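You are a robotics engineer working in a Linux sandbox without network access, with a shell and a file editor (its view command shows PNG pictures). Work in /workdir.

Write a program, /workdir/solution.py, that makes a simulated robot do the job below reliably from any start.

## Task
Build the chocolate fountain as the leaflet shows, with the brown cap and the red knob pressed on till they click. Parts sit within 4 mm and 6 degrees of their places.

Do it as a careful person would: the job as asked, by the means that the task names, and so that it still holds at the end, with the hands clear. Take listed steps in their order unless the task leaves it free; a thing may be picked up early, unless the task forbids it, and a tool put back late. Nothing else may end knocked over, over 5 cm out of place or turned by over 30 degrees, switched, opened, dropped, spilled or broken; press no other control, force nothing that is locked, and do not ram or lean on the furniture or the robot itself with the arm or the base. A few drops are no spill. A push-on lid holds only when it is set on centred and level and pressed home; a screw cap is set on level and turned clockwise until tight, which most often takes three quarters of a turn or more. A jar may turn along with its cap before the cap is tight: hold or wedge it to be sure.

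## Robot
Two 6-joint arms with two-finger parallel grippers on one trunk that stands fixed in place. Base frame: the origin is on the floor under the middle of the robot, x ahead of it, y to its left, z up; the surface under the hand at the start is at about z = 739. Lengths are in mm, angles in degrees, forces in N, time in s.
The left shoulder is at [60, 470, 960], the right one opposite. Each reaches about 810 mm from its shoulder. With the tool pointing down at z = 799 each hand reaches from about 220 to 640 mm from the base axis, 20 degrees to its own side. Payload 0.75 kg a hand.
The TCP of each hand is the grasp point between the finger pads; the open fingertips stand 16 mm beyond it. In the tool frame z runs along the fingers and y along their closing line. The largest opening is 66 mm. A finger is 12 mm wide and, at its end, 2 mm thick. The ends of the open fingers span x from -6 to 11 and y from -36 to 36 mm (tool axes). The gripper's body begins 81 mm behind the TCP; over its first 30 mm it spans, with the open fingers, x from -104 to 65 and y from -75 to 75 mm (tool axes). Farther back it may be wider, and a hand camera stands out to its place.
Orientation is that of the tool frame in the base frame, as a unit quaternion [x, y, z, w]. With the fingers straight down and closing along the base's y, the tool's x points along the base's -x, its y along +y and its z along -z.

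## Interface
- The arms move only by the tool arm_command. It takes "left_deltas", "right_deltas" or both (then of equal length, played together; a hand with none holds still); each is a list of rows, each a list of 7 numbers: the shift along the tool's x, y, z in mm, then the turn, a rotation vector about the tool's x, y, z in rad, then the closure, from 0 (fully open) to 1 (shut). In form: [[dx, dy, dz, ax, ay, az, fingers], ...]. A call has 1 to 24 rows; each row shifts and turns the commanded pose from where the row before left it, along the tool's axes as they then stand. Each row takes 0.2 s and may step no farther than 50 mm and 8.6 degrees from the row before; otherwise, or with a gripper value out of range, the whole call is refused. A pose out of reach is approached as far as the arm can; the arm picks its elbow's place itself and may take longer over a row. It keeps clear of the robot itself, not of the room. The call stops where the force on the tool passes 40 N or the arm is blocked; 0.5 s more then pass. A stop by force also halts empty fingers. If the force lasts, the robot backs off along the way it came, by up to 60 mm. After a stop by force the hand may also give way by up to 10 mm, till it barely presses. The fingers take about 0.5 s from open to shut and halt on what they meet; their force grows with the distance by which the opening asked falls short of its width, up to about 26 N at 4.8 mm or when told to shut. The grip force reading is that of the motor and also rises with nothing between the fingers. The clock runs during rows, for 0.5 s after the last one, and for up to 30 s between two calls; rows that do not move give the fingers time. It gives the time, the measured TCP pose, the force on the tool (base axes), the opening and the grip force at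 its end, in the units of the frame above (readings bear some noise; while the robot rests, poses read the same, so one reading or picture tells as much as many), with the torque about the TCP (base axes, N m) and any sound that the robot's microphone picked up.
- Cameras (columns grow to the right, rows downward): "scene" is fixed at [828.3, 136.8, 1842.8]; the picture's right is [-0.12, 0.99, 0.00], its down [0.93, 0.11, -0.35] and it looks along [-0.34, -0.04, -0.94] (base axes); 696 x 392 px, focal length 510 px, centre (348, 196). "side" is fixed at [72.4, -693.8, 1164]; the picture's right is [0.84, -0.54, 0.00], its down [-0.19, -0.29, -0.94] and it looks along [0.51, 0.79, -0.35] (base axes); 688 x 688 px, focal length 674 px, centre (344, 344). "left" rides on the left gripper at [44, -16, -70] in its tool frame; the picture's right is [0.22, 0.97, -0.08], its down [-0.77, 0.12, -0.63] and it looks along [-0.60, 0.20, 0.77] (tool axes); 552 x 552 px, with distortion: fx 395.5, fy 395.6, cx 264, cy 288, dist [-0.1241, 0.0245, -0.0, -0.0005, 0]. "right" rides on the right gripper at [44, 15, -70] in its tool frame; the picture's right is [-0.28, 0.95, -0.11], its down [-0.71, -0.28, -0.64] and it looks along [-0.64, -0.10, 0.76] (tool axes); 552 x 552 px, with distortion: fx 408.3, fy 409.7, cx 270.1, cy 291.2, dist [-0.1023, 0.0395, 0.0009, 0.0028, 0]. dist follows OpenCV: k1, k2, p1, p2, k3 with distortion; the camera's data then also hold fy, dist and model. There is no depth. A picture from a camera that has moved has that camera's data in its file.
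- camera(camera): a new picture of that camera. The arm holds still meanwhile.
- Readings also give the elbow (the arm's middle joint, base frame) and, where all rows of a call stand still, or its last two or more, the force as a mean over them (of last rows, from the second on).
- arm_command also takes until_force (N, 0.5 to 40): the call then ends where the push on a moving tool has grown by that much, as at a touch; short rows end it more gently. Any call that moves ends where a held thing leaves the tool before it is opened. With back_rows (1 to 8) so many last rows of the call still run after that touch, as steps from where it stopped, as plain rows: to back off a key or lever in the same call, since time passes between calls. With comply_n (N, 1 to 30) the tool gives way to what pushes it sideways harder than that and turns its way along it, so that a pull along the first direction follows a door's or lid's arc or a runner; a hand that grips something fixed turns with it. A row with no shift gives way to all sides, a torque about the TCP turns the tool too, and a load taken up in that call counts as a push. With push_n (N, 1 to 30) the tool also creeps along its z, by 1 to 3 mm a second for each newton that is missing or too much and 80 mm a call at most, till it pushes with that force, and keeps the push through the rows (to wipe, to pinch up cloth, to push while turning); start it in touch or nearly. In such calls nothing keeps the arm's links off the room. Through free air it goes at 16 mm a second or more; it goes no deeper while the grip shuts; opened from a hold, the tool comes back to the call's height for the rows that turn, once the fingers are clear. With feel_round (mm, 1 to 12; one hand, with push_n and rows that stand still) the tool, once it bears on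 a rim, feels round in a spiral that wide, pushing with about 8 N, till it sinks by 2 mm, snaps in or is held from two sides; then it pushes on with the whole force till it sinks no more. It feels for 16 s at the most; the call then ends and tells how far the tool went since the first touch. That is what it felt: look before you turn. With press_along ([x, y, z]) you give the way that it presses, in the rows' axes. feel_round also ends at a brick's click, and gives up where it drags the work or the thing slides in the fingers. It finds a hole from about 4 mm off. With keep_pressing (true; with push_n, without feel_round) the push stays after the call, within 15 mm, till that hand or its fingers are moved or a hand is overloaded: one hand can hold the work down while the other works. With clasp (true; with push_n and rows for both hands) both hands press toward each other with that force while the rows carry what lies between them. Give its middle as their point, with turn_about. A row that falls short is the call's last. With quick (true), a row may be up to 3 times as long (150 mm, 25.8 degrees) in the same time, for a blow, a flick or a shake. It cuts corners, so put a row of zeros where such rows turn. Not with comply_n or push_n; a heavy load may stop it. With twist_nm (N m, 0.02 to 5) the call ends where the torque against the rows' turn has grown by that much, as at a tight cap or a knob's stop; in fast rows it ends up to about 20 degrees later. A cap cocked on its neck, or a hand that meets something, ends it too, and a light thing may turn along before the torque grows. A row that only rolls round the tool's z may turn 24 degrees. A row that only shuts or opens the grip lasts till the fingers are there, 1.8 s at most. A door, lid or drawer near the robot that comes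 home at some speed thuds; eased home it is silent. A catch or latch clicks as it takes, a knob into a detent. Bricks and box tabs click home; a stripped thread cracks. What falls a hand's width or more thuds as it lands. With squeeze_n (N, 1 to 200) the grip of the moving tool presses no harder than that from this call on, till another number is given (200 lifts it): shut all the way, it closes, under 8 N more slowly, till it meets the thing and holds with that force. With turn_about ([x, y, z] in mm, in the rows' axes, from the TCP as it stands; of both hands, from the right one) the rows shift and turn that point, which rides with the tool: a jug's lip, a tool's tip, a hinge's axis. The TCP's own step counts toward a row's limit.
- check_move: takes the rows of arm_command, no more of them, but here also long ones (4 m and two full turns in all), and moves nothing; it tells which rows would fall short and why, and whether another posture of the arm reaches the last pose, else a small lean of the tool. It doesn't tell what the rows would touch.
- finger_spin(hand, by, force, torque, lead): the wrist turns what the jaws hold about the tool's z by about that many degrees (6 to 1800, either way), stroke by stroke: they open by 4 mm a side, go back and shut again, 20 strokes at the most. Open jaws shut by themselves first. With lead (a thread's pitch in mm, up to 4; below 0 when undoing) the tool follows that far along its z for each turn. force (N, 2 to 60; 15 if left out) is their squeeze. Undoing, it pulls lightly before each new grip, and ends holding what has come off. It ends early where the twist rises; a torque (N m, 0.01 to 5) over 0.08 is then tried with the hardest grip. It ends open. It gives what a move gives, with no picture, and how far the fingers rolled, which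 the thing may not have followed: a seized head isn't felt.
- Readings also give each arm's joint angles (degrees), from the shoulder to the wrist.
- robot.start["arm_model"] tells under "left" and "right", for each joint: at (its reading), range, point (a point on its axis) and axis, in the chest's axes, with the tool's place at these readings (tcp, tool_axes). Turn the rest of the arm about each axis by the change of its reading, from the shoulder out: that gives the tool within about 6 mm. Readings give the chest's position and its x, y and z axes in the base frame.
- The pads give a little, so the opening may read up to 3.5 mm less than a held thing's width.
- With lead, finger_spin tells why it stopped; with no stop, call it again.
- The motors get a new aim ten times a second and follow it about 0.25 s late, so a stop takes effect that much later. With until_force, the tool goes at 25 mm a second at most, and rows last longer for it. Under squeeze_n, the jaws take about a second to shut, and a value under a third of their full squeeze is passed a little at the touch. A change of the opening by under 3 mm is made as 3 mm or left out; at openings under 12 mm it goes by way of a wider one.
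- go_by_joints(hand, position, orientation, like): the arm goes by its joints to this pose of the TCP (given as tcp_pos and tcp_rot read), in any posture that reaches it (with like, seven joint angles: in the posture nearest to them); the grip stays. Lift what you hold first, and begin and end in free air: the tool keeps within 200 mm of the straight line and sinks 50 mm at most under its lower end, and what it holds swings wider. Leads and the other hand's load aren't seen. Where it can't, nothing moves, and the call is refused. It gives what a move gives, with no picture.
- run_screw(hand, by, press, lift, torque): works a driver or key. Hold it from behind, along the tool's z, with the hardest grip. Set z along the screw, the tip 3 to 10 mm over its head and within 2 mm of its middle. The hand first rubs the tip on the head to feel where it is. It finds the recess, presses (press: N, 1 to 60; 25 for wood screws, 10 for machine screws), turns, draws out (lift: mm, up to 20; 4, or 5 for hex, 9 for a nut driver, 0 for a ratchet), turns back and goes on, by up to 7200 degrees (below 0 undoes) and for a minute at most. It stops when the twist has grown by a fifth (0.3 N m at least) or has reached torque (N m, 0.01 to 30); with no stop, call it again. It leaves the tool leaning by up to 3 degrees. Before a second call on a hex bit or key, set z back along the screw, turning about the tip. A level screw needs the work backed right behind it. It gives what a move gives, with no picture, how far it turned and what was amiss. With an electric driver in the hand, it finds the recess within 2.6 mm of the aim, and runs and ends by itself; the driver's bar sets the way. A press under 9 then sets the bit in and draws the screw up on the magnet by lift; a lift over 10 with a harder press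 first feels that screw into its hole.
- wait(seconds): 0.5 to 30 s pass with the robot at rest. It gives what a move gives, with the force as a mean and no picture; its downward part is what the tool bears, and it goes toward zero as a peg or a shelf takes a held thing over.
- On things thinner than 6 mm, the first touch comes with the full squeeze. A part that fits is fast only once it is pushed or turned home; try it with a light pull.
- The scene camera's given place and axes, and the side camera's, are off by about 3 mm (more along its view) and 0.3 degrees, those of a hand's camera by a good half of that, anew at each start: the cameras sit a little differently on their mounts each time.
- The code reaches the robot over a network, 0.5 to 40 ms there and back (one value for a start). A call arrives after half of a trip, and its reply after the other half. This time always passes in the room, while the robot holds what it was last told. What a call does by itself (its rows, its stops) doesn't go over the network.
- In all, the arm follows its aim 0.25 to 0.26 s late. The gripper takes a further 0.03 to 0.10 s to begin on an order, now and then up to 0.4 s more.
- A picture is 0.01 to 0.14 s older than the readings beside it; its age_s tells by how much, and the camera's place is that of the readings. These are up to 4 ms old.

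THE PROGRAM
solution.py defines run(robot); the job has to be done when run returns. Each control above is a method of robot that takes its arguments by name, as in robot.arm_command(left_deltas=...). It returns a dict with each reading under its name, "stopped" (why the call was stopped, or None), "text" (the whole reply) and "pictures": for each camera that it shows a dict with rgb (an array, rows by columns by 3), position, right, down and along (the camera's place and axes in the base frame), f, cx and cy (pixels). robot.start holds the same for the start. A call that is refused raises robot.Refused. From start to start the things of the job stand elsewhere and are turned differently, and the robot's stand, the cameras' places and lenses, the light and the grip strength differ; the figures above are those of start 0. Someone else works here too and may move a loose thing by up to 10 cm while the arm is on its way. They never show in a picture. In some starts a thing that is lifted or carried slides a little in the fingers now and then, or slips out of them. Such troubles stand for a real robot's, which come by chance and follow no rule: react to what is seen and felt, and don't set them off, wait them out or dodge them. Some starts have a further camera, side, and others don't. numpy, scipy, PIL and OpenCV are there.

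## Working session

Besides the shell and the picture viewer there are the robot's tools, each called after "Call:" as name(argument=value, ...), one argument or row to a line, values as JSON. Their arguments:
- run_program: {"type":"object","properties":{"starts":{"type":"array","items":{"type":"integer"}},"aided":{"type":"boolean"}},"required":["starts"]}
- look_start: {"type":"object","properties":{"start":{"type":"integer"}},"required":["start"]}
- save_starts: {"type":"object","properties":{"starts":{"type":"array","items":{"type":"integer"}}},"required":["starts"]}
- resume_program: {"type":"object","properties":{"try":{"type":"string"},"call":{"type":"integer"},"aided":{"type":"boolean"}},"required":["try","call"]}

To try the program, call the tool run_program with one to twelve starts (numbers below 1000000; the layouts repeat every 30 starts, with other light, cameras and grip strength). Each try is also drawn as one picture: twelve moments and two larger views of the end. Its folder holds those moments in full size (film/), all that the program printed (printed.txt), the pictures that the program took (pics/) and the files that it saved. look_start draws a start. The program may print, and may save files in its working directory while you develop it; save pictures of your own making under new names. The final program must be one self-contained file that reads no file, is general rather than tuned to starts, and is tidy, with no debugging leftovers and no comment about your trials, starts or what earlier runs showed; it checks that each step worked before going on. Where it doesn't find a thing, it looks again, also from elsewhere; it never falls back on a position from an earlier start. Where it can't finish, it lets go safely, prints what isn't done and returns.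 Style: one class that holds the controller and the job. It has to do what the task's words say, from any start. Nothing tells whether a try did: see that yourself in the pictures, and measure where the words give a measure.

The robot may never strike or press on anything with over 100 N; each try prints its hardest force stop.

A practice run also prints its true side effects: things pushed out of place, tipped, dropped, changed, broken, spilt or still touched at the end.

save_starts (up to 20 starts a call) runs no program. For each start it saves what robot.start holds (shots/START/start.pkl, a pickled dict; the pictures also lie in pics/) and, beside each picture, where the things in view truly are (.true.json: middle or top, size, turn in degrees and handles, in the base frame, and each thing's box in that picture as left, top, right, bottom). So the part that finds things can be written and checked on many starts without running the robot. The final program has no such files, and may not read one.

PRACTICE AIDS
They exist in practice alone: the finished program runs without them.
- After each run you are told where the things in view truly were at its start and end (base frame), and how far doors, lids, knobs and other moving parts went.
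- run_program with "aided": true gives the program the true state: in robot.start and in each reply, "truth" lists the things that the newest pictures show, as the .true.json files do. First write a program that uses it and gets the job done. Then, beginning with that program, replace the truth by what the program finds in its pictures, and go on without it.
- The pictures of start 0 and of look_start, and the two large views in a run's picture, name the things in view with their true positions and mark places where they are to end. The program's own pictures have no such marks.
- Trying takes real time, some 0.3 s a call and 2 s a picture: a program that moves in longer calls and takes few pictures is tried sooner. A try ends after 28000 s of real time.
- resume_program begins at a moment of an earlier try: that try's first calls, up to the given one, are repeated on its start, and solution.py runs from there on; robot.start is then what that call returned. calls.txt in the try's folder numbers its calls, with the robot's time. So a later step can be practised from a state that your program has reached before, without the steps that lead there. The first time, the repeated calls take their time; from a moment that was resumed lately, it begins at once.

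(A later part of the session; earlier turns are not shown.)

```bash
cd /workdir; python3 dev/lg.py 035:19 845 965 | cut -c1-800; python3 dev/lg.py 035:24 944 1040 | cut -c1-1000; grep -E "#(98[3-7]|100[5-8]|102[5-9]) t" runs/035_start24/log.txt | cut -c1-90; grep -E "TRAVEL @9[56]" runs/035_start24/log.txt
```

```text
 #845 r:  -> likeliest 0.76 -> seated True
TRUE cup [-0.7 0.6 9.9] tilt 0 yaw 28 est [-0.5 0.2 9.6] tilt 0.7
TRUE cup [-0.7 0.6 9.9] tilt 0 yaw 28 est [-0.5 0.2 9.6] tilt 0.7
INSTALL @845 knob
TAKE @845 knob hand=left cost=0.07 drop=0.00 heading=-39 rise=35 gap=56.60 tilt=-7 #848 l: knob 0.88 #851 l: knob 0.78
CLOSE_ON @858 left knob #860 l: knob 0.78 #862 l: knob 0.84
TRUE knob [-82.1 -29.5 30.2] tilt 1 yaw 15 est [-82.4 -31.2 30.] tilt 1.7
PUT @862 knob #864 l: knob 0.80 #866 r: knob 0.61 #867 l: knob 0.79 (23.9|0.5,-3.6) (19.0|0.7,-0.7) (15.8|-0.7,2.5) (11.1|-0.3,-0.1) #871 r: knob 0.77 #872 l: knob 0.46 -> likeliest 0.74 (10.9|-0.9,0.6) (10.3|-1.1,0.4) (9.2|-1.5,0.8) (4.2|0.3,-1.6) #876 r: knob 0.72 #877 l: knob 0.62 (3.7|0.4,-1.5) (1.8|0.4,-1.1) (-1.3|-0.2,-0.6) (-2.0|-0.3,0.3) #881 r: knob 0.72 #882 l: knob 0.73 (-2.2|0.1,0.6) (-2.2|0.1,0.6) (-4.4|-0.4,1.4) (-7.3|-0.4,1.5)
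PRESS @884 left [408.1 27. 783.6] [3.1 0.3 20.6] 0 <#890 gap 28.3 33.2 heard: snap> #896 r:  #897 l:  -> likeliest 0.75 -> seated False
TRUE knob [-0. -0.4 24.] tilt 0 yaw 22 est [0.6 -0.8 21.8] tilt 5.9
TAMP @897 left knob
PRESS @906 left [411.8 37. 799.7] [-4.5 0. 16.] 34.00 34.00 #928 r:  #929 l:  -> likeliest 0.76 -> seated False
TRUE knob [-0. -0.4 24.] tilt 0 yaw 23 est [0.8 -0.9 21.5] tilt 7.6
TAMP @929 left knob
PRESS @942 left [411.7 37. 799.7] [-4.5 0. 16.] 34.00 34.00 #964 r:  #965 l:  -> likeliest 0.76 -> seated False
TRUE knob [-0. -0.4 24.] tilt 0 yaw 24 est [0.7 -1. 21.4] tilt 8.8
STUCK in put it doesn't go home
STUCK in install it doesn't go home
INSTALL @965 knob
INSPECT @965 knob
 #944 l:  -> likeliest 0.82 -> seated True
TRUE cup [-1.2 -0.2 9.7] tilt 0 yaw 11 est [-0.6 -0.5 9.3] tilt 0.5
TRUE cup [-1.2 -0.2 9.7] tilt 0 yaw 11 est [-0.6 -0.5 9.3] tilt 0.5
INSTALL @944 knob
TAKE @944 knob hand=right cost=0.24 drop=0.00 heading=6 rise=35 gap=56.60 tilt=-38 #947 r: knob 0.96 #950 r: knob 0.91
CLOSE_ON @955 right knob #957 r: knob 0.96 #959 r: knob 0.95
TRUE knob [-166. -90.5 32.1] tilt 0 yaw 32 est [-166.2 -89.3 31.] tilt 0.6
PUT @959 knob #962 r: knob 0.94 #964 l: knob 0.85 #965 r: knob 0.93 (30.6|-4.,2.6) (29.1|-1.1,-0.8) (23.4|-0.7,-0.8) (17.1|1.5,0.) (7.0|0.3,0.3) #970 l: knob 0.84 #971 r: knob 0.69 -> likeliest 0.91 (5.3|0.6,0.7) #972 l: knob 0.81 #973 r: knob 0.94 (5.1|0.5,0.7) (3.4|0.9,1.) (3.6|0.3,0.8) (3.6|-0.5,0.1) J (-3.0|0.4,0.4) #979 l: knob 0.78 sp1 su10 [-0.2 0.3 1.5] [1. -1.1] #980 r: knob 0.89 (-1.3|0.1,0.5) (-1.3|0.1,0.5) (0.4|-0.2,-0.8) J (-0.0|-1.4,-1.8) J (-2.6|0.3,0.7) (-2.3|-0.1,0.3) -> sink False
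PRESS @986 right [514.7 41.9 782.9] [-3.8 -0.1 18.6] 0 #995 l:  #996 r:  -> likeliest 0.80 -> seated False
TRUE knob [-0.5 -0.7 24.1] tilt 0 yaw 32 est [0.3 -0. 23.7] tilt 7.4
TAMP @996 right knob
PRESS @1000 right [514.6 46.6 801.6] [-4.5 0. 16.] 34.00 34.00 #1011 l:  #1012 r:  -> likeliest 0.85 -> seated True
TRUE knob [-0.5 0.3 24.1] tilt 0 yaw 14 est [0.1 -0.4 24.7] tilt 0.4
TAMP @1012 right knob
PRESS @1021 right [514.4 43.9 801.6] [-4.5 0. 16.] 34.00 34.00 #1033 l:  #1034 r:  -> likeliest 0.84 -> seated True
TRUE knob [-0.5 0.3 24.1] tilt 0 yaw 13 est [-0.2 -0.3 24.4] tilt 1.8
STUCK in put it doesn't go home
STUCK in install it doesn't go home
INSTALL @1034 knob
INSPECT @1034 knob
Traceback (most recent call last): File "/workdir/dev/wrap.py", line 103, in go try: body(j) if body else j.run() ~~~~~^^ File "/workdir/dev/job.py", line 2052, in run self.persist(self.install, self.parts[index]) ~~~~~~~~~~~~^^^^^^^^^^^^^^^^^^^^^^^^^^^^^^^^^ File "/workdir/dev/job.py", line 1964, in persist return deed(part, *more) File "/workdir/dev/wrap.py", li
END calls 1036 t 1299.3
   #983 t1235 r 16r [514.1  48.  795. ] F [5.5 4.5 0.3] gap 29.0 32.8   
   #984 t1236 r 1r [514.   47.9 795. ] F [3.7 3.2 2.3] gap 29.0 33.0   
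   #985 t1241 r 24r [512.6  45.8 792.5] F [-4.8 -6.   0.5] gap 29.0 33.0   
   #986 t1242 r 2r [513.   46.1 792.8] F [-0.3 -1.2  0.9] gap 29.0 33.1   
   #987 t1243 r 2r [513.   46.2 791.7] F [ 0.8 -0.6  1.9] gap 29.0 33.3   
   #1005 t1262 r 2r [513.8  51.9 800.5] F [3.6 1.9 4.9] gap 0.0 23.6   
   #1006 t1263 r 2r [513.9  52.3 800.3] F [6.3 4.8 6.1] gap 0.0 23.8   
   #1007 t1264 r 3r [515.4  53.5 800.7] F [8.4 5.9 1.9] gap 0.0 23.8   
   #1008 t1266 r 2r [514.3  53.  800.8] F [-5.8 -4.2  0. ] gap 44.6 0.0   
   #1025 t1283 r 2r [513.3  49.3 800.9] F [ 0.  -0.1  2.2] gap 0.0 25.5   
   #1026 t1284 r 2r [513.3  49.5 801. ] F [-1.9 -3.2  4.3] gap 0.0 26.3   
   #1027 t1285 r 2r [513.7  49.9 800.8] F [1.3 1.9 6.7] gap 0.0 26.3   
   #1028 t1286 r 2r [513.8  49.9 800.7] F [-2.5 -2.6  7.3] gap 0.0 25.9   
   #1029 t1287 r 3r [513.8  49.9 800.9] F [3.9 4.7 3.1] gap 0.0 25.5   
  TRAVEL @96 left [ -1.8  15.6 119.7 -22.7  49.8  21.8] 29
  TRAVEL @959 right [ 41.8  65.8  34.3  30.5  54.9 123.3] 44.60
  TRAVEL @962 left [-65.1  44.1  45.   22.4  87.6 -80.7] 66.00
```

```bash
cd /workdir; cat src/e_move.py
```

```text
    # -------------------------------------------------------------------- moving

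    def follow(self, hand, poses):
        """Commands the poses, as the arm reads them, one a row. False if the arm was stopped."""
        rows, reached, last = [], [], self.command[hand]
        for pose in poses:
            twist = to_twist(inv(last) @ pose)
            count = int(max(norm(twist[:3]) / 49, norm(twist[3:]) / (8.4 * DEG))) + 1
            for target in [last @ from_twist(twist * (i + 1) / count) for i in range(count)]:
                rows.append([*to_twist(inv(last) @ target).tolist(), self.closure[hand]])
                reached.append(last := target)
        for change in np.diff(self.invert(hand, np.array([self.command[hand], *reached])), axis=0):
            self.play[hand] = np.clip(self.play[hand] + change, -PLAY, PLAY)
        for first in range(0, len(rows), 24):
            self.reading = self.robot.arm_command(**{hand + "_deltas": rows[first:first + 24]})
            self.clicks += any(sound in str(self.reading.get("heard")) for sound in ("snap", "click"))
            if self.reading["stopped"] or "out of reach" in self.reading["text"]:
                self.command[hand] = self.read_pose(hand)
                return False
            self.command[hand] = reached[first:first + 24][-1]
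        return True

    def gap(self, hand):
        return self.reading[hand + "_finger_gap"]

    def set_gap(self, hand, gap):
        self.closure[hand] = max(0.0, float(1 - gap / FULL_GAP))
        self.follow(hand, [self.command[hand]] * 2)

    def travel(self, hand, goal, gap=None):
        """Takes the arm to the joint angles by a free way; empty fingers open to the gap meanwhile."""
        load = self.held(hand)
        gap = None if load else gap
        if gap is not None:
            self.closure[hand] = float(1 - gap / FULL_GAP)
        for _ in range(3):
            path, along = self.route(hand, goal, max(self.gap(hand), gap or 0))
            shares = np.linspace(0, 1, int(along[-1] / (32 if load else 48)) + 3)[1:]
            eased = along[-1] * (shares - 0.6 * np.sin(2 * np.pi * shares) / (2 * np.pi))
            q = np.transpose([np.interp(eased, along, angles) for angles in path.T])
            done = self.follow(hand, shift(z=SAG) @ self.chain(hand, q)[-1])
            self.check_hold(hand)
            miss = to_twist(inv(self.read_pose(hand)) @ self.chain(hand, goal)[-1])
            if norm(miss[:3]) < 30 and norm(miss[3:]) < 5 * DEG:
                return
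            if done:
                self.command[hand] = self.read_pose(hand)
        raise NoWay(f"the {hand} hand doesn't get to its goal")

    def park(self, hand):
        goal = self.overhead(hand, *PARKED)
        if np.abs(goal - self.joints(hand)).max() > 4:
            self.travel(hand, goal, FULL_GAP)

    def jacobian(self, hand, point):
        """Shift of a point that rides with the tool, and the tool's rotation, for a degree of each joint."""
        return adjoint(shift(*-point)) @ self.tool_frame(hand)[1][:, JOINTS[hand]] * DEG

    def turn_joints(self, hand, changes):
        """Commands rows of changes of the joint angles, each counted from the present command."""
        q = np.minimum(self.invert(hand, self.command[hand]) + changes, JOINT_END - 0.1)
        return self.follow(hand, self.chain(hand, q)[-1])

    def lead(self, hand):
        """How far the joints' command is ahead of them."""
        return self.invert(hand, self.command[hand]) - self.joints(hand)

    def relax(self, hand, lead):
        """Takes the push off the arm by going back to a lead that it had in free air."""
        play = self.play[hand]
        self.turn_joints(hand, np.linspace(0, lead - play - self.lead(hand), 4)[1:])
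        self.play[hand] = 0 * play

    def nudge(self, hand, step, rotation, point, pace=10.0):
        """Shifts a point of the tool and turns the tool about it, in the base's axes. Gives the shift to expect.

        A big joint that turns round must first cross its play, so small amends are left to the wrist.
        """
        jacobian, wanted, options = self.jacobian(hand, point), np.r_[step, rotation] / LEEWAY, []
        for moving in product((0, 1), (0, 1), (0, 1), (1,), (1,), (1,)):
            free = jacobian * moving / LEEWAY[:, None]
            change = np.linalg.solve(free.T @ free + 0.005 * np.eye(6), free.T @ wanted)
            crossing = moving * (np.sign(change) * PLAY - self.play[hand])
            options.append((norm(free @ change - wanted) ** 2 + 6 * np.abs(crossing).sum(), change, crossing))
        _, change, crossing = min(options, key=lambda option: option[0])
        count = int(max(norm(step) / pace, np.abs(change).max() / 3) + np.abs(crossing).max()) + 1
        self.turn_joints(hand, np.linspace(crossing, crossing + change, count + 1)[1:])
        return jacobian[:3] @ change

    def jiggle(self, hand, point, radius):
        """Leads a point of the tool to and fro in a level star, by the wrist alone."""
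        sideways = self.jacobian(hand, point)[:2] * (0, 0, 0, 1, 1, 0)
        by_wrist = np.linalg.solve(sideways.T @ sideways + 0.3 * np.eye(6), sideways.T)
        star = np.pad(radius * turn(Z, 100 * radius + np.arange(7) * 154)[:, :2, X], ((1, 1), (0, 0)))
        legs = np.linspace(star[:-1], star[1:], int(radius) + 2, axis=1)[:, 1:]
        self.turn_joints(hand, legs.reshape(-1, 2) @ by_wrist.T)

    def error(self, hand, goal, point):
        """Shift and rotation that the tool's point still lacks to the goal pose, and where it is."""
        tool = self.tool(hand)
        here, there = moved(np.array([tool, goal]), np.array([point], float))[:, 0]
        return there - here, to_twist(goal @ inv(tool))[3:], here

    def reach(self, hand, goal, tolerance, tries=6, point=(3.5, 0, 12), warily=False):
        """Moves straight to a true pose nearby, working off what sag and friction leave.

        It goes no lower at a touch. Warily, it gives up and returns False if something holds the arm back.
        """
        lead, play = self.lead(hand), self.play[hand]
        for _ in range(tries):
            if self.reading[hand + "_force"][Z] > TOUCH:
                goal = shift(z=max(0, 2 - self.error(hand, goal, point)[0][Z])) @ goal
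            step, rotation, here = self.error(hand, goal, point)
            if norm(step) < tolerance and norm(rotation) < max(1.0, tolerance / 2) * DEG:
                break
            self.nudge(hand, step, rotation, here)
            lag = self.jacobian(hand, here)[:3] @ (self.lead(hand) - self.play[hand] - lead + play)
            if warily and lag @ unit(step) > 16:
                self.relax(hand, lead)
                return False
        return True
```

```bash
cd /workdir; sed -n 1,330p src/f_job.py
```

```text
    # ------------------------------------------------------------ handling parts

    def look(self, hand, *things):
        """Takes a picture and measures the things in it, after what bears them and the base as landmarks.

        Whatever has left its place on the table is noted as lost.
        """
        view, order = self.picture(hand), [self.thing("base")]
        for thing in [thing.carrier for thing in things if thing.carrier not in (None, *HANDS)] + list(things):
            order += [thing] * (thing not in order)
        view.matches = dict(zip(order, self.study(view, order)))
        self.place_view(view)
        view.screens = self.screens(view)
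        for thing in self.things:
            if thing.kind in LOOKS and thing.carrier is None and not thing.lost and self.is_gone(thing, view):
                self.lose(thing, "the base is not where it was" * (thing.kind == "base"))
        return view

    def check_hold(self, hand):
        """Raises Stuck if the fingers have lost the part."""
        part = self.held(hand)
        if part and self.gap(hand) < 0.25 * part.step.width:
            self.lose(part, "it is not between the fingers")

    def lose(self, thing, trouble):
        """Takes a thing off the map till it is found again; only the base's place is still kept clear of."""
        if not thing.lost:
            thing.lost, thing.last_seen = True, self.pose(thing)
        self.attach(thing, None, thing.last_seen if thing.kind == "base" else OFF_THE_MAP, (0, 0, 0, 0))
        if trouble:
            raise Stuck(trouble)

    def confirm(self, hand, part, *others):
        """Measures the part in a new picture, and raises Stuck if it or one of the others isn't in its place."""
        match = self.look(hand, part).matches[part]
        for thing in (part, *others):
            if thing.lost:
                raise Stuck(f"the {thing.kind} is not where it was")
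        if match and not match.good:
            self.lose(part, "it is not where it was")
        part.score = match.score if match else 0.0

    def track(self, part, *others, left_at=()):
        """Looks at a held part. If it fits less well than before, finds out how it has slid in the fingers."""
        hand, pose = part.carrier, self.pose(part)
        view = self.look(hand, part, *others)
        match = view.matches[part]
        if match is None or match.good and match.score > max(0.5, part.score - 0.12):
            return
        spread, before = (2, 4, 6, 10 * (part.kind == "auger")), self.snapshot()
        pad = self.tool(hand) @ shift(3.5, 0, part.step.pad)
        slides = shift(z=-np.arange(-8, part.height - part.step.grip + 14, 8))
        swings = pad @ turn(Y, range(-32, 33, 16)) @ inv(pad)
        guesses = [(hand, swing @ slide @ pose, spread) for swing, slide in product(swings, slides)]
        part.score = self.likeliest(part, guesses + [(*place, (2, 0.5, 0.5, 0)) for place in left_at], [view])
        if part.score < max(0.5, match.score + 0.1 * match.good):
            self.restore(before)
            part.score = match.score
        if part.carrier != hand:
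            raise Stuck("it has stayed behind")
        if part.score < 0.36:
            raise Stuck("it has shifted in the fingers")

    def take(self, part, stance):
        """Grips the part in the stance, and lifts it."""
        hand = stance.hand
        self.park(OTHER[hand])
        grip = inv(self.pose(part)) @ stance.tool
        self.travel(hand, self.solve(hand, stance.tool @ shift(z=-STANDOFF)), stance.gap)
        for back, tolerance, tries in ((22, 3.0, 2), (6, 2.0, 2), (0, 1.0, 6)):
            if back:
                self.loosen(part, (1, 0, 0, 0))
                self.confirm(hand, part, *self.things)
            self.stance = stance
            if not self.reach(hand, self.pose(part) @ grip @ shift(z=-back), tolerance, tries, warily=True):
                self.add_clutter((self.tool(hand) @ shift(z=-130))[:3, 3], 40)
                raise Stuck("something is in the hand's way")
        place = part.carrier, self.pose(part)
        self.close_on(hand, part)
        self.confirm(hand, part)
        if stance.rise:
            self.reach(hand, shift(z=stance.rise) @ self.tool(hand), 8, 2)
            self.check_hold(hand)
            self.slacken(part, 1, 3)
            self.track(part, left_at=[place])

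    def slacken(self, part, slide, swing):
        """Allows for a held part's sliding and swinging between the pads."""
        to_part = adjoint(inv(part.local) @ shift(3.5, 0, 10))
        spread = np.r_[slide, slide / 4, slide, np.array([0.4, 1, 0.4]) * swing * DEG]
        if part.step.wall:
            spread[3] = swing * DEG
        if part.kind != "auger":
            to_part[5] = 0
        self.cov[part.slot, part.slot] += to_part @ np.diag(spread ** 2) @ to_part.T

    @staticmethod
    def grip_on(part):
        """The tool's pose in a held part's frame, that frame turned about its axis to face the tool's way."""
        grip = inv(part.local)
        return turn(Z, np.arctan2(grip[X, Y], grip[Y, Y]) / DEG) @ grip

    def aim(self, part, site, heading):
        """What the held part lacks sideways and in tilt, where its lead is, and its foot's height."""
        entry, seat, height = self.entry(site), self.seat(site), self.pose(part)[Z, 3]
        foot = entry + (seat - entry) * np.clip((entry[Z] - height) / max(entry[Z] - seat[Z], 60), 0, 1)
        goal = shift(*foot[:2], height) @ turn(Z, heading) @ self.grip_on(part)
        lead = moved(part.local, np.array([[0, 0, site.lead * self.scale]]))[0]
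        return *self.error(part.carrier, goal, lead), height

    def sink(self, part, site, heading, height, stride, search=(), push=4.0):
        """Lowers the held part's foot to the height, steering it along the host's axis. False if it is blocked.

        Once the command is `push` beyond where it bears on something, it jiggles by the radii in search.
        """
        hand, slack, search = part.carrier, 0.0, list(search)
        for _ in range(40):
            step, rotation, point, foot = self.aim(part, site, heading)
            if foot < height + 1:
                return True
            wide = 0 < foot - self.entry(site)[Z] < 2 * norm(step[:2]) - 4
            step *= np.clip(norm(step[:2]) / 3, 0.4, 0.9)
            step[Z] = -np.clip(foot - height, 2.4, stride) * (slack < push and not wide)
            if slack > push and not search:
                return False
            expected = self.nudge(hand, step, 0.5 * rotation, point, stride / 2.5)
            if slack > push:
                self.jiggle(hand, point, search.pop(0))
            self.check_hold(hand)
            slack = max(0.0, slack - expected[Z] - 1.2 * (foot - self.pose(part)[Z, 3]))
        return False

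    def close_on(self, hand, part):
        pose = self.pose(part)
        self.set_gap(hand, 0)
        swing = 1.5 + 0.06 * part.radius * bool(part.step.wall)
        self.attach(part, hand, pose, (swing, 0.7, 1.5, 10 * (part.kind == "auger")))
        self.check_hold(hand)

    def seated(self, part, cameras):
        """Sees where a part that was let go has come to rest. True if it sits in its place."""
        views = [self.look(camera, self.thing(part.step.host)) for camera in cameras]
        if self.likeliest(part, self.on_site(part, self.pose(part)), views) < 0.42:
            self.lose(part, "it hasn't stayed on")
        pose = self.pose(part)
        return abs(pose[Z, 3] - self.seat(part.step)[Z]) < 2.7 and pose[Z, Z] > np.cos(4.5 * DEG)

    def press(self, hand, goal, point, force, limit=FULL_PUSH):
        """Pushes the tool's point straight down till it bears with that force at the goal, or something clicks.

        On the way there it pushes no harder than the limit; under a limit that isn't the full push, it also jiggles.
        """
        lead, clicks, height = self.lead(hand), self.clicks, np.inf
        for _ in range(30):
            step, rotation, here = self.error(hand, goal, point)
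            load = np.array(self.reading[hand + "_force"])
            if self.clicks > clicks or self.reading["stopped"] or norm(load) > FULL_PUSH + 1:
                break
            at_end = (self.joints(hand) + self.lead(hand) > JOINT_END - 0.2).any()
            if at_end or load[Z] > (force if step[Z] > -1.5 else limit):
                break
            jacobian = self.jacobian(hand, here)
            give = jacobian @ (jacobian[Z] / DEG / STIFFNESS) if load[Z] > 7 else np.eye(6)[Z]
            self.nudge(hand, step * (0.7, 0.7, 0) - 3 * give[:3], 0.5 * rotation - 3 * give[3:], here, 2)
            if limit < FULL_PUSH and load[Z] > 10 and here[Z] > height - 0.7:
                self.jiggle(hand, here, 1.2)
            height = here[Z]
        self.relax(hand, lead)

    def tamp(self, hand, part):
        """Presses a part that has stuck on its way home with the fingertips on its top, nearer to its high side."""
        tool, pose, seat = self.tool(hand), self.pose(part), self.seat(part.step)
        profile = part.pieces[0].profile * self.scale
        radii, heights = profile[profile[:, 1] == profile[:, 1].max()].T
        level = turn(Z, np.arctan2(-tool[X, Y], tool[Y, Y]) / DEG)
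        tilt = np.arctan2(-tool[Z, X], -tool[Z, Z]) / DEG
        tip = np.array([np.interp(tilt, (-4, 4), (-4.5, 10)), 0, 16])
        top = moved(pose, np.array([[0, 0, heights[0]]]))[0]
        aside = -np.clip(0.6 * pose[:3, Z] @ level[:3, X] / DEG, -0.35 * radii.mean(), 0.35 * radii.mean())
        start, goal = (shift(*np.transpose([top, seat + (0, 0, heights[0])])) @ level @ shift(aside)
                       @ turn(Y, 180 - tilt) @ shift(*-tip))
        self.reach(hand, shift(z=12) @ start, 2, point=tip)
        self.set_gap(hand, 0 if radii.min() == 0 else 2 * min(radii.mean() - 1.25, radii.min() + 1.2))
        self.reach(hand, shift(z=5 + radii.mean() * norm(pose[:2, Z])) @ start, 1, point=tip)
        self.press(hand, goal, tip, *(FULL_PUSH, FULL_PUSH) if part.step.click else (10, 20))

    def observe(self, part, stance):
        """Measures a held part against its host. False if it is no longer held as the stance has it."""
        base, host = self.thing("base"), self.thing(part.step.host)
        for camera in stance.cameras[:-1]:
            match = self.look(camera, part, host).matches[base]
            if match and match.share > 0.25 and match.score < 0.3:
                self.lose(base, "the base is not where it was")
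        self.track(part, host)
        change = to_twist(inv(stance.grip) @ self.grip_on(part))
        return norm(change[:3]) < 8 and norm(change[3:]) < 8 * DEG

    def look_on(self, part, stance, camera):
        """Brings the free hand's camera to bear on where the part meets its host, square to a camera's view."""
        hand, entry = part.carrier, self.entry(part.step)
        rim = turn(Z, np.arange(0, 360, 30))[:, :3, X] * min(part.radius + 2, 26)
        targets = np.vstack([rim + entry + (0, 0, z) for z in (-8, 0, 8)])
        for q in self.viewpoints(OTHER[hand], targets, entry - self.eye(camera), stance.postures)[:4]:
            with suppress(NoWay):
                self.travel(OTHER[hand], q, FULL_GAP)
                stance.cameras = [OTHER[hand], hand]
                return

    def take_up(self, stance, start):
        """Takes the stance's hand to the pose that it starts from, and notes the postures that it will pass."""
        stance.postures = self.solve(stance.hand, np.array([start, stance.tool, stance.tool @ shift(z=-STANDOFF)]))
        stance.cameras = [stance.hand]
        self.park(OTHER[stance.hand])
        self.travel(stance.hand, stance.postures[0], stance.gap)

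    def bring(self, part):
        """Carries a held part over its host, and gives the stance to set it in."""
        hand, host = part.carrier, self.thing(part.step.host)
        stance, = self.put_stances(hand, part, self.grip_on(part)[None])
        if np.isinf(stance.cost):
            raise Stuck("it can't be set in as it is held")
        self.take_up(stance, shift(z=stance.rise - stance.drop) @ stance.tool)
        self.stance = stance
        self.slacken(part, 1, 2)
        self.track(part, host)
        self.look_on(part, stance, hand)
        return stance

    def approach(self, part, stance):
        """Lowers a hovering part till it nearly meets its host. False if it has slid in the fingers."""
        for above in (13, 6):
            if not self.observe(part, stance):
                return False
            if above == 6 and part.height > 100:
                self.look_on(part, stance, stance.cameras[0])
                self.observe(part, stance)
            self.sink(part, part.step, stance.heading, self.entry(part.step)[Z] + above, above / 2.5, push=8)
        return self.observe(part, stance)

    def thread(self, part, stance):
        """Works a part onto its host, and takes it as far down as the fingers can follow. False if it misses."""
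        hand, site = part.carrier, part.step
        done = self.sink(part, site, stance.heading, self.entry(site)[Z] - site.depth, 2.5, (1.5, 2.5, 3.5))
        self.slacken(part, 0.5, 2)
        if site.host != "base":
            self.loosen(self.thing(site.host), (0.2, 0, 0.5, 0))
        self.observe(part, stance)
        if not done or norm(self.aim(part, site, stance.heading)[0][:2]) > 4:
            return False
        self.sink(part, site, stance.heading, self.seat(site)[Z] + max(stance.drop, 3 * site.click), 6, (1.5, 2.0))
        if site.click:
            goal = shift(z=self.seat(site)[Z] - self.pose(part)[Z, 3] - 4) @ self.tool(hand)
            self.press(hand, goal, part.local[:3, 3], 0)
        return True

    def lift_off(self, part):
        """Lifts a held part clear of its host, if it is down on it."""
        way = self.entry(part.step) + (0, 0, part.step.hover + part.step.lead) - self.pose(part)[:3, 3]
        if norm(way[:2]) < 25 and way[Z] > 5:
            self.reach(part.carrier, shift(z=way[Z]) @ self.tool(part.carrier), 4)

    def insert(self, part):
        """Brings a held part onto its host, lifting it again where that fails. Gives the stance."""
        hand = part.carrier
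        for _ in range(4):
            stance = self.bring(part)
            if self.approach(part, stance):
                lead = self.lead(hand)
                done = self.thread(part, stance)
                self.relax(hand, lead)
                if done:
                    return stance
            self.lift_off(part)
        raise Stuck("it is blocked")

    def put(self, part):
        """Sets a held part in its place, and sees to it that it is home."""
        part.clicks = self.clicks
        if part.kind == "cap":
            auger, guide = self.thing("auger"), self.thing("guide")
            self.attach(auger, guide, shift(*self.pose(guide)[:2, 3], self.seat(auger.step)[Z]), (0.5, 1, 0, 0))
        stance = self.insert(part)
        if part.kind == "auger":
            part.pieces = SHAPES["auger tip"]
        self.attach(part, self.thing("base"), self.pose(part), (0, 0, 0, 0))
        self.back_off(stance)
        if not self.settle(part, stance):
            raise Stuck("it doesn't go home")

    def settle(self, part, stance):
        """Looks whether a part on its host is home, and presses it there if need be. False if that fails."""
        site = part.step
        for tamps_left in (2, 1, 0):
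            if site.host != "base":
                self.loosen(self.thing(site.host), (0.3, 0, 0.3, 0))
            if self.seated(part, stance.cameras) and (self.clicks > part.clicks or not site.click):
                return True
            if part.kind == "seal":
                self.press_seal()
                return True
            if part.kind == "basin" or not tamps_left:
                return False
            self.tamp(stance.hand, part)
            self.back_off(stance)

    def inspect(self, part):
        """Goes back with empty hands to a part on its host, to settle it."""
        grips, costs = self.grips(part)
        stances = [stance for hand in HANDS for stance in self.put_stances(hand, part, grips)]
        stance = stances[np.argmin(np.tile(costs, 2) + [stance.cost for stance in stances])]
        if np.isinf(stance.cost):
            return False
        self.take_up(stance, stance.tool @ shift(z=-STANDOFF))
        self.look_on(part, stance, stance.hand)
        return self.settle(part, stance)

    def press_seal(self):
        """The seal clings to the spindle, so a spacer is borrowed to press it down evenly."""
        steps = {part: part.step for part in self.parts if part.kind == DRIFT.kind}
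        for part in steps:
            part.step = DRIFT
        spacer = min(steps, key=lambda part: self.plan(part)[0])
        self.persist(self.drift, spacer)
        for part in steps:
            part.step = steps[part]
        self.persist(self.put_by, spacer)

    def drift(self, spacer):
        place = self.fetch(spacer)
```

```bash
cd /workdir; sed -n '331,$p' src/f_job.py
```

```text
        stance = self.insert(spacer)
        self.lift_off(spacer)
        self.slacken(spacer, 2, 3)
        self.track(spacer)
        if not self.seated(self.thing("seal"), stance.cameras):
            raise Stuck("it hasn't pressed the seal home")
        self.set_down(spacer, place)

    def back_off(self, stance):
        self.set_gap(stance.hand, max(stance.gap, self.gap(stance.hand)))
        self.reach(stance.hand, self.tool(stance.hand) @ shift(z=-STANDOFF), 10, 2)
        self.stance = None

    def set_down(self, part, *wished):
        """Stands a held part on the first spot that its hand gets to: a wished one, or else a free one."""
        hand = part.carrier
        self.park(OTHER[hand])
        for spot in [*wished, *self.free_spots(part)]:
            stance, = self.take_stances(hand, part, self.grip_on(part)[None], spot)
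            with suppress(NoWay):
                if np.isfinite(stance.cost):
                    self.travel(hand, self.solve(hand, shift(z=stance.rise) @ stance.tool))
                    break
        else:
            raise Failed("it can't be set down as it is held")
        self.stance = stance
        self.slacken(part, 1, 2)
        self.look(hand, part, self.thing("block"))
        site = step(part.kind, 0, 0, 0, "base", 0, at=(inv(self.pose(self.thing("base"))) @ spot)[:2, 3] / self.scale)
        self.sink(part, site, stance.heading, spot[Z, 3] + 10, 12, push=8)
        lead = self.lead(hand)
        self.sink(part, site, stance.heading, spot[Z, 3] - 20, 3, push=3)
        self.relax(hand, lead)
        pose = self.pose(part)
        self.attach(part, None, upright(pose, *pose[:2, 3], spot[Z, 3]), (2, 0, 0, 0))
        self.back_off(stance)
        self.confirm(hand, part)

    def search(self, place):
        """Views from where the hands are, then from over the table, those that show this place first."""
        yield [self.look(hand) for hand in HANDS]
        stops = [(hand, x + ahead, y + aside, tilt) for hand, (x, y, tilt), (ahead, aside)
                 in product(HANDS, SURVEY, ((0, 0), (50, -80))) if not self.held(hand)]
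        stops.sort(key=lambda stop: norm(place - (stop[1] + 110 + 5 * stop[3], stop[2] * SIDE[stop[0]])))
        for hand, *stop in stops:
            goal = self.overhead(hand, *stop, SURVEY_HEIGHT + 30 * self.thing("base").lost)
            if np.isfinite(self.strain(goal)) and self.clearance(hand, goal[None], FULL_GAP, other=())[0] > 30:
                self.park(OTHER[hand])
                self.travel(hand, goal, FULL_GAP)
                yield [self.look(hand)]

    def locate(self, thing):
        """Finds a lost thing again."""
        views = []
        for more in self.search(thing.last_seen[:2, 3]):
            views = views[-4:] + more
            before, guesses = self.snapshot(), self.whereabouts(thing, views)
            if guesses and (thing.kind == "base" or len(views) > 3) and self.likeliest(thing, guesses, views) > 0.55:
                thing.lost = False
                return
            self.restore(before)
        raise Failed(f"the {thing.kind} is not to be found")

    def recover(self):
        """After a mishap, finds what is lost and frees both hands."""
        if self.stance and not self.held(self.stance.hand):
            self.back_off(self.stance)
        for part in filter(None, map(self.held, HANDS)):
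            self.lift_off(part)
        for thing in self.things:
            if thing.lost:
                self.locate(thing)
        for part in filter(None, map(self.held, HANDS)):
            self.set_down(part)

    def persist(self, deed, part, *more):
        """Does something with a part, beginning anew where it goes wrong."""
        for _ in range(6):
            try:
                self.recover()
                return deed(part, *more)
            except Stuck as trouble:
                print(f"The {part.kind}: {trouble}.")
        raise Failed("it has gone wrong too often")

    def fetch(self, part):
        """Gets a part into a hand that can set it in, if need be by way of other spots. Gives where it stood last."""
        for _ in range(3):
            place, (cost, stance, spot) = self.pose(part), self.plan(part)
            if np.isinf(cost):
                raise Failed("no hand can bring it to its place")
            self.take(part, stance)
            if spot is None:
                return place
            self.set_down(part, spot)
        raise Stuck("it doesn't come within reach")

    def install(self, part):
        if part.carrier is not self.thing("base") or not self.inspect(part):
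            self.fetch(part)
            self.put(part)

    def draw_base(self, base, place):
        """Slides the base to the place by its spindle."""
        way = place[:3, 3] - self.pose(base)[:3, 3]
        stance = self.drag_stance(way)
        if norm(way) < 15 or np.isinf(stance.cost):
            return
        self.take(base, stance)
        hand, start = stance.hand, self.pose(base)
        tool, lead = self.tool(hand), self.lead(hand)
        for _ in range(30):
            step, rotation, here = self.error(hand, shift(*way) @ tool, (3.5, 0, 8))
            ahead = step @ unit(way)
            if ahead < 2 or self.reading["stopped"]:
                break
            self.nudge(hand, 0.6 * (step - unit(way) * ahead) + unit(way) * min(ahead, 5), rotation / 2, here, 2.5)
        self.relax(hand, lead)
        x, y = start[:2, 3] + (self.tool(hand) - tool)[:2, 3]
        self.attach(base, None, upright(start, x, y, self.table), (5, 0, 0, 8))
        self.back_off(stance)
        self.confirm(hand, base)

    def make_room(self):
        """While the spindle is bare, moves what would be out of reach once the tower stands."""
        base = self.thing("base")
        for _ in range(2):
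            place = self.arrange()
            if place is None:
                break
            self.reserved = [(base, place)]
            for part in self.in_the_way(place):
                self.persist(self.put_by, part, True)
            self.persist(self.draw_base, base, place)
            self.reserved = []
        for part in self.parts:
            if not part.carrier:
                self.persist(self.put_by, part)

    def put_by(self, part, in_the_way=False):
        """Stands a part on a better spot before its turn, if it is in the way or would be out of reach then."""
        later = np.inf if in_the_way else self.forecast(part)
        if later > RELAY_COST + 4 and part.kind != "auger":
            cost, stance, spot = self.plan(part, early=True)
            if cost < later - 1:
                self.take(part, stance)
                self.set_down(part, spot)

    def let_go(self):
        """Frees the hands as well as can be when the job is given up."""
        for thing in self.things:
            thing.lost = False
        with suppress(Failed, Stuck):
            self.recover()
        for hand in filter(self.held, HANDS):
            for _ in range(30):
                if self.reading[hand + "_force"][Z] < TOUCH:
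                    self.reach(hand, shift(z=-10) @ self.tool(hand), 5, 1)
            self.lose(self.held(hand), None)
            self.back_off(Record(hand=hand, gap=FULL_GAP))

    def run(self):
        left = STEPS
        try:
            self.survey()
            for index in range(len(STEPS)):
                if self.parts[index].kind in ("basin", "seal"):
                    self.make_room()
                self.persist(self.install, self.parts[index])
                left = self.parts[index + 1:]
        except (Failed, Stuck, self.robot.Refused) as trouble:
            print(f"Stopped: {trouble}. Not done: {', '.join(entry.kind for entry in left)}.")
            with suppress(self.robot.Refused):
                self.let_go()
        for hand in HANDS:
            with suppress(Stuck, self.robot.Refused):
                self.park(hand)


def run(robot):
    FountainJob(robot).run()
```

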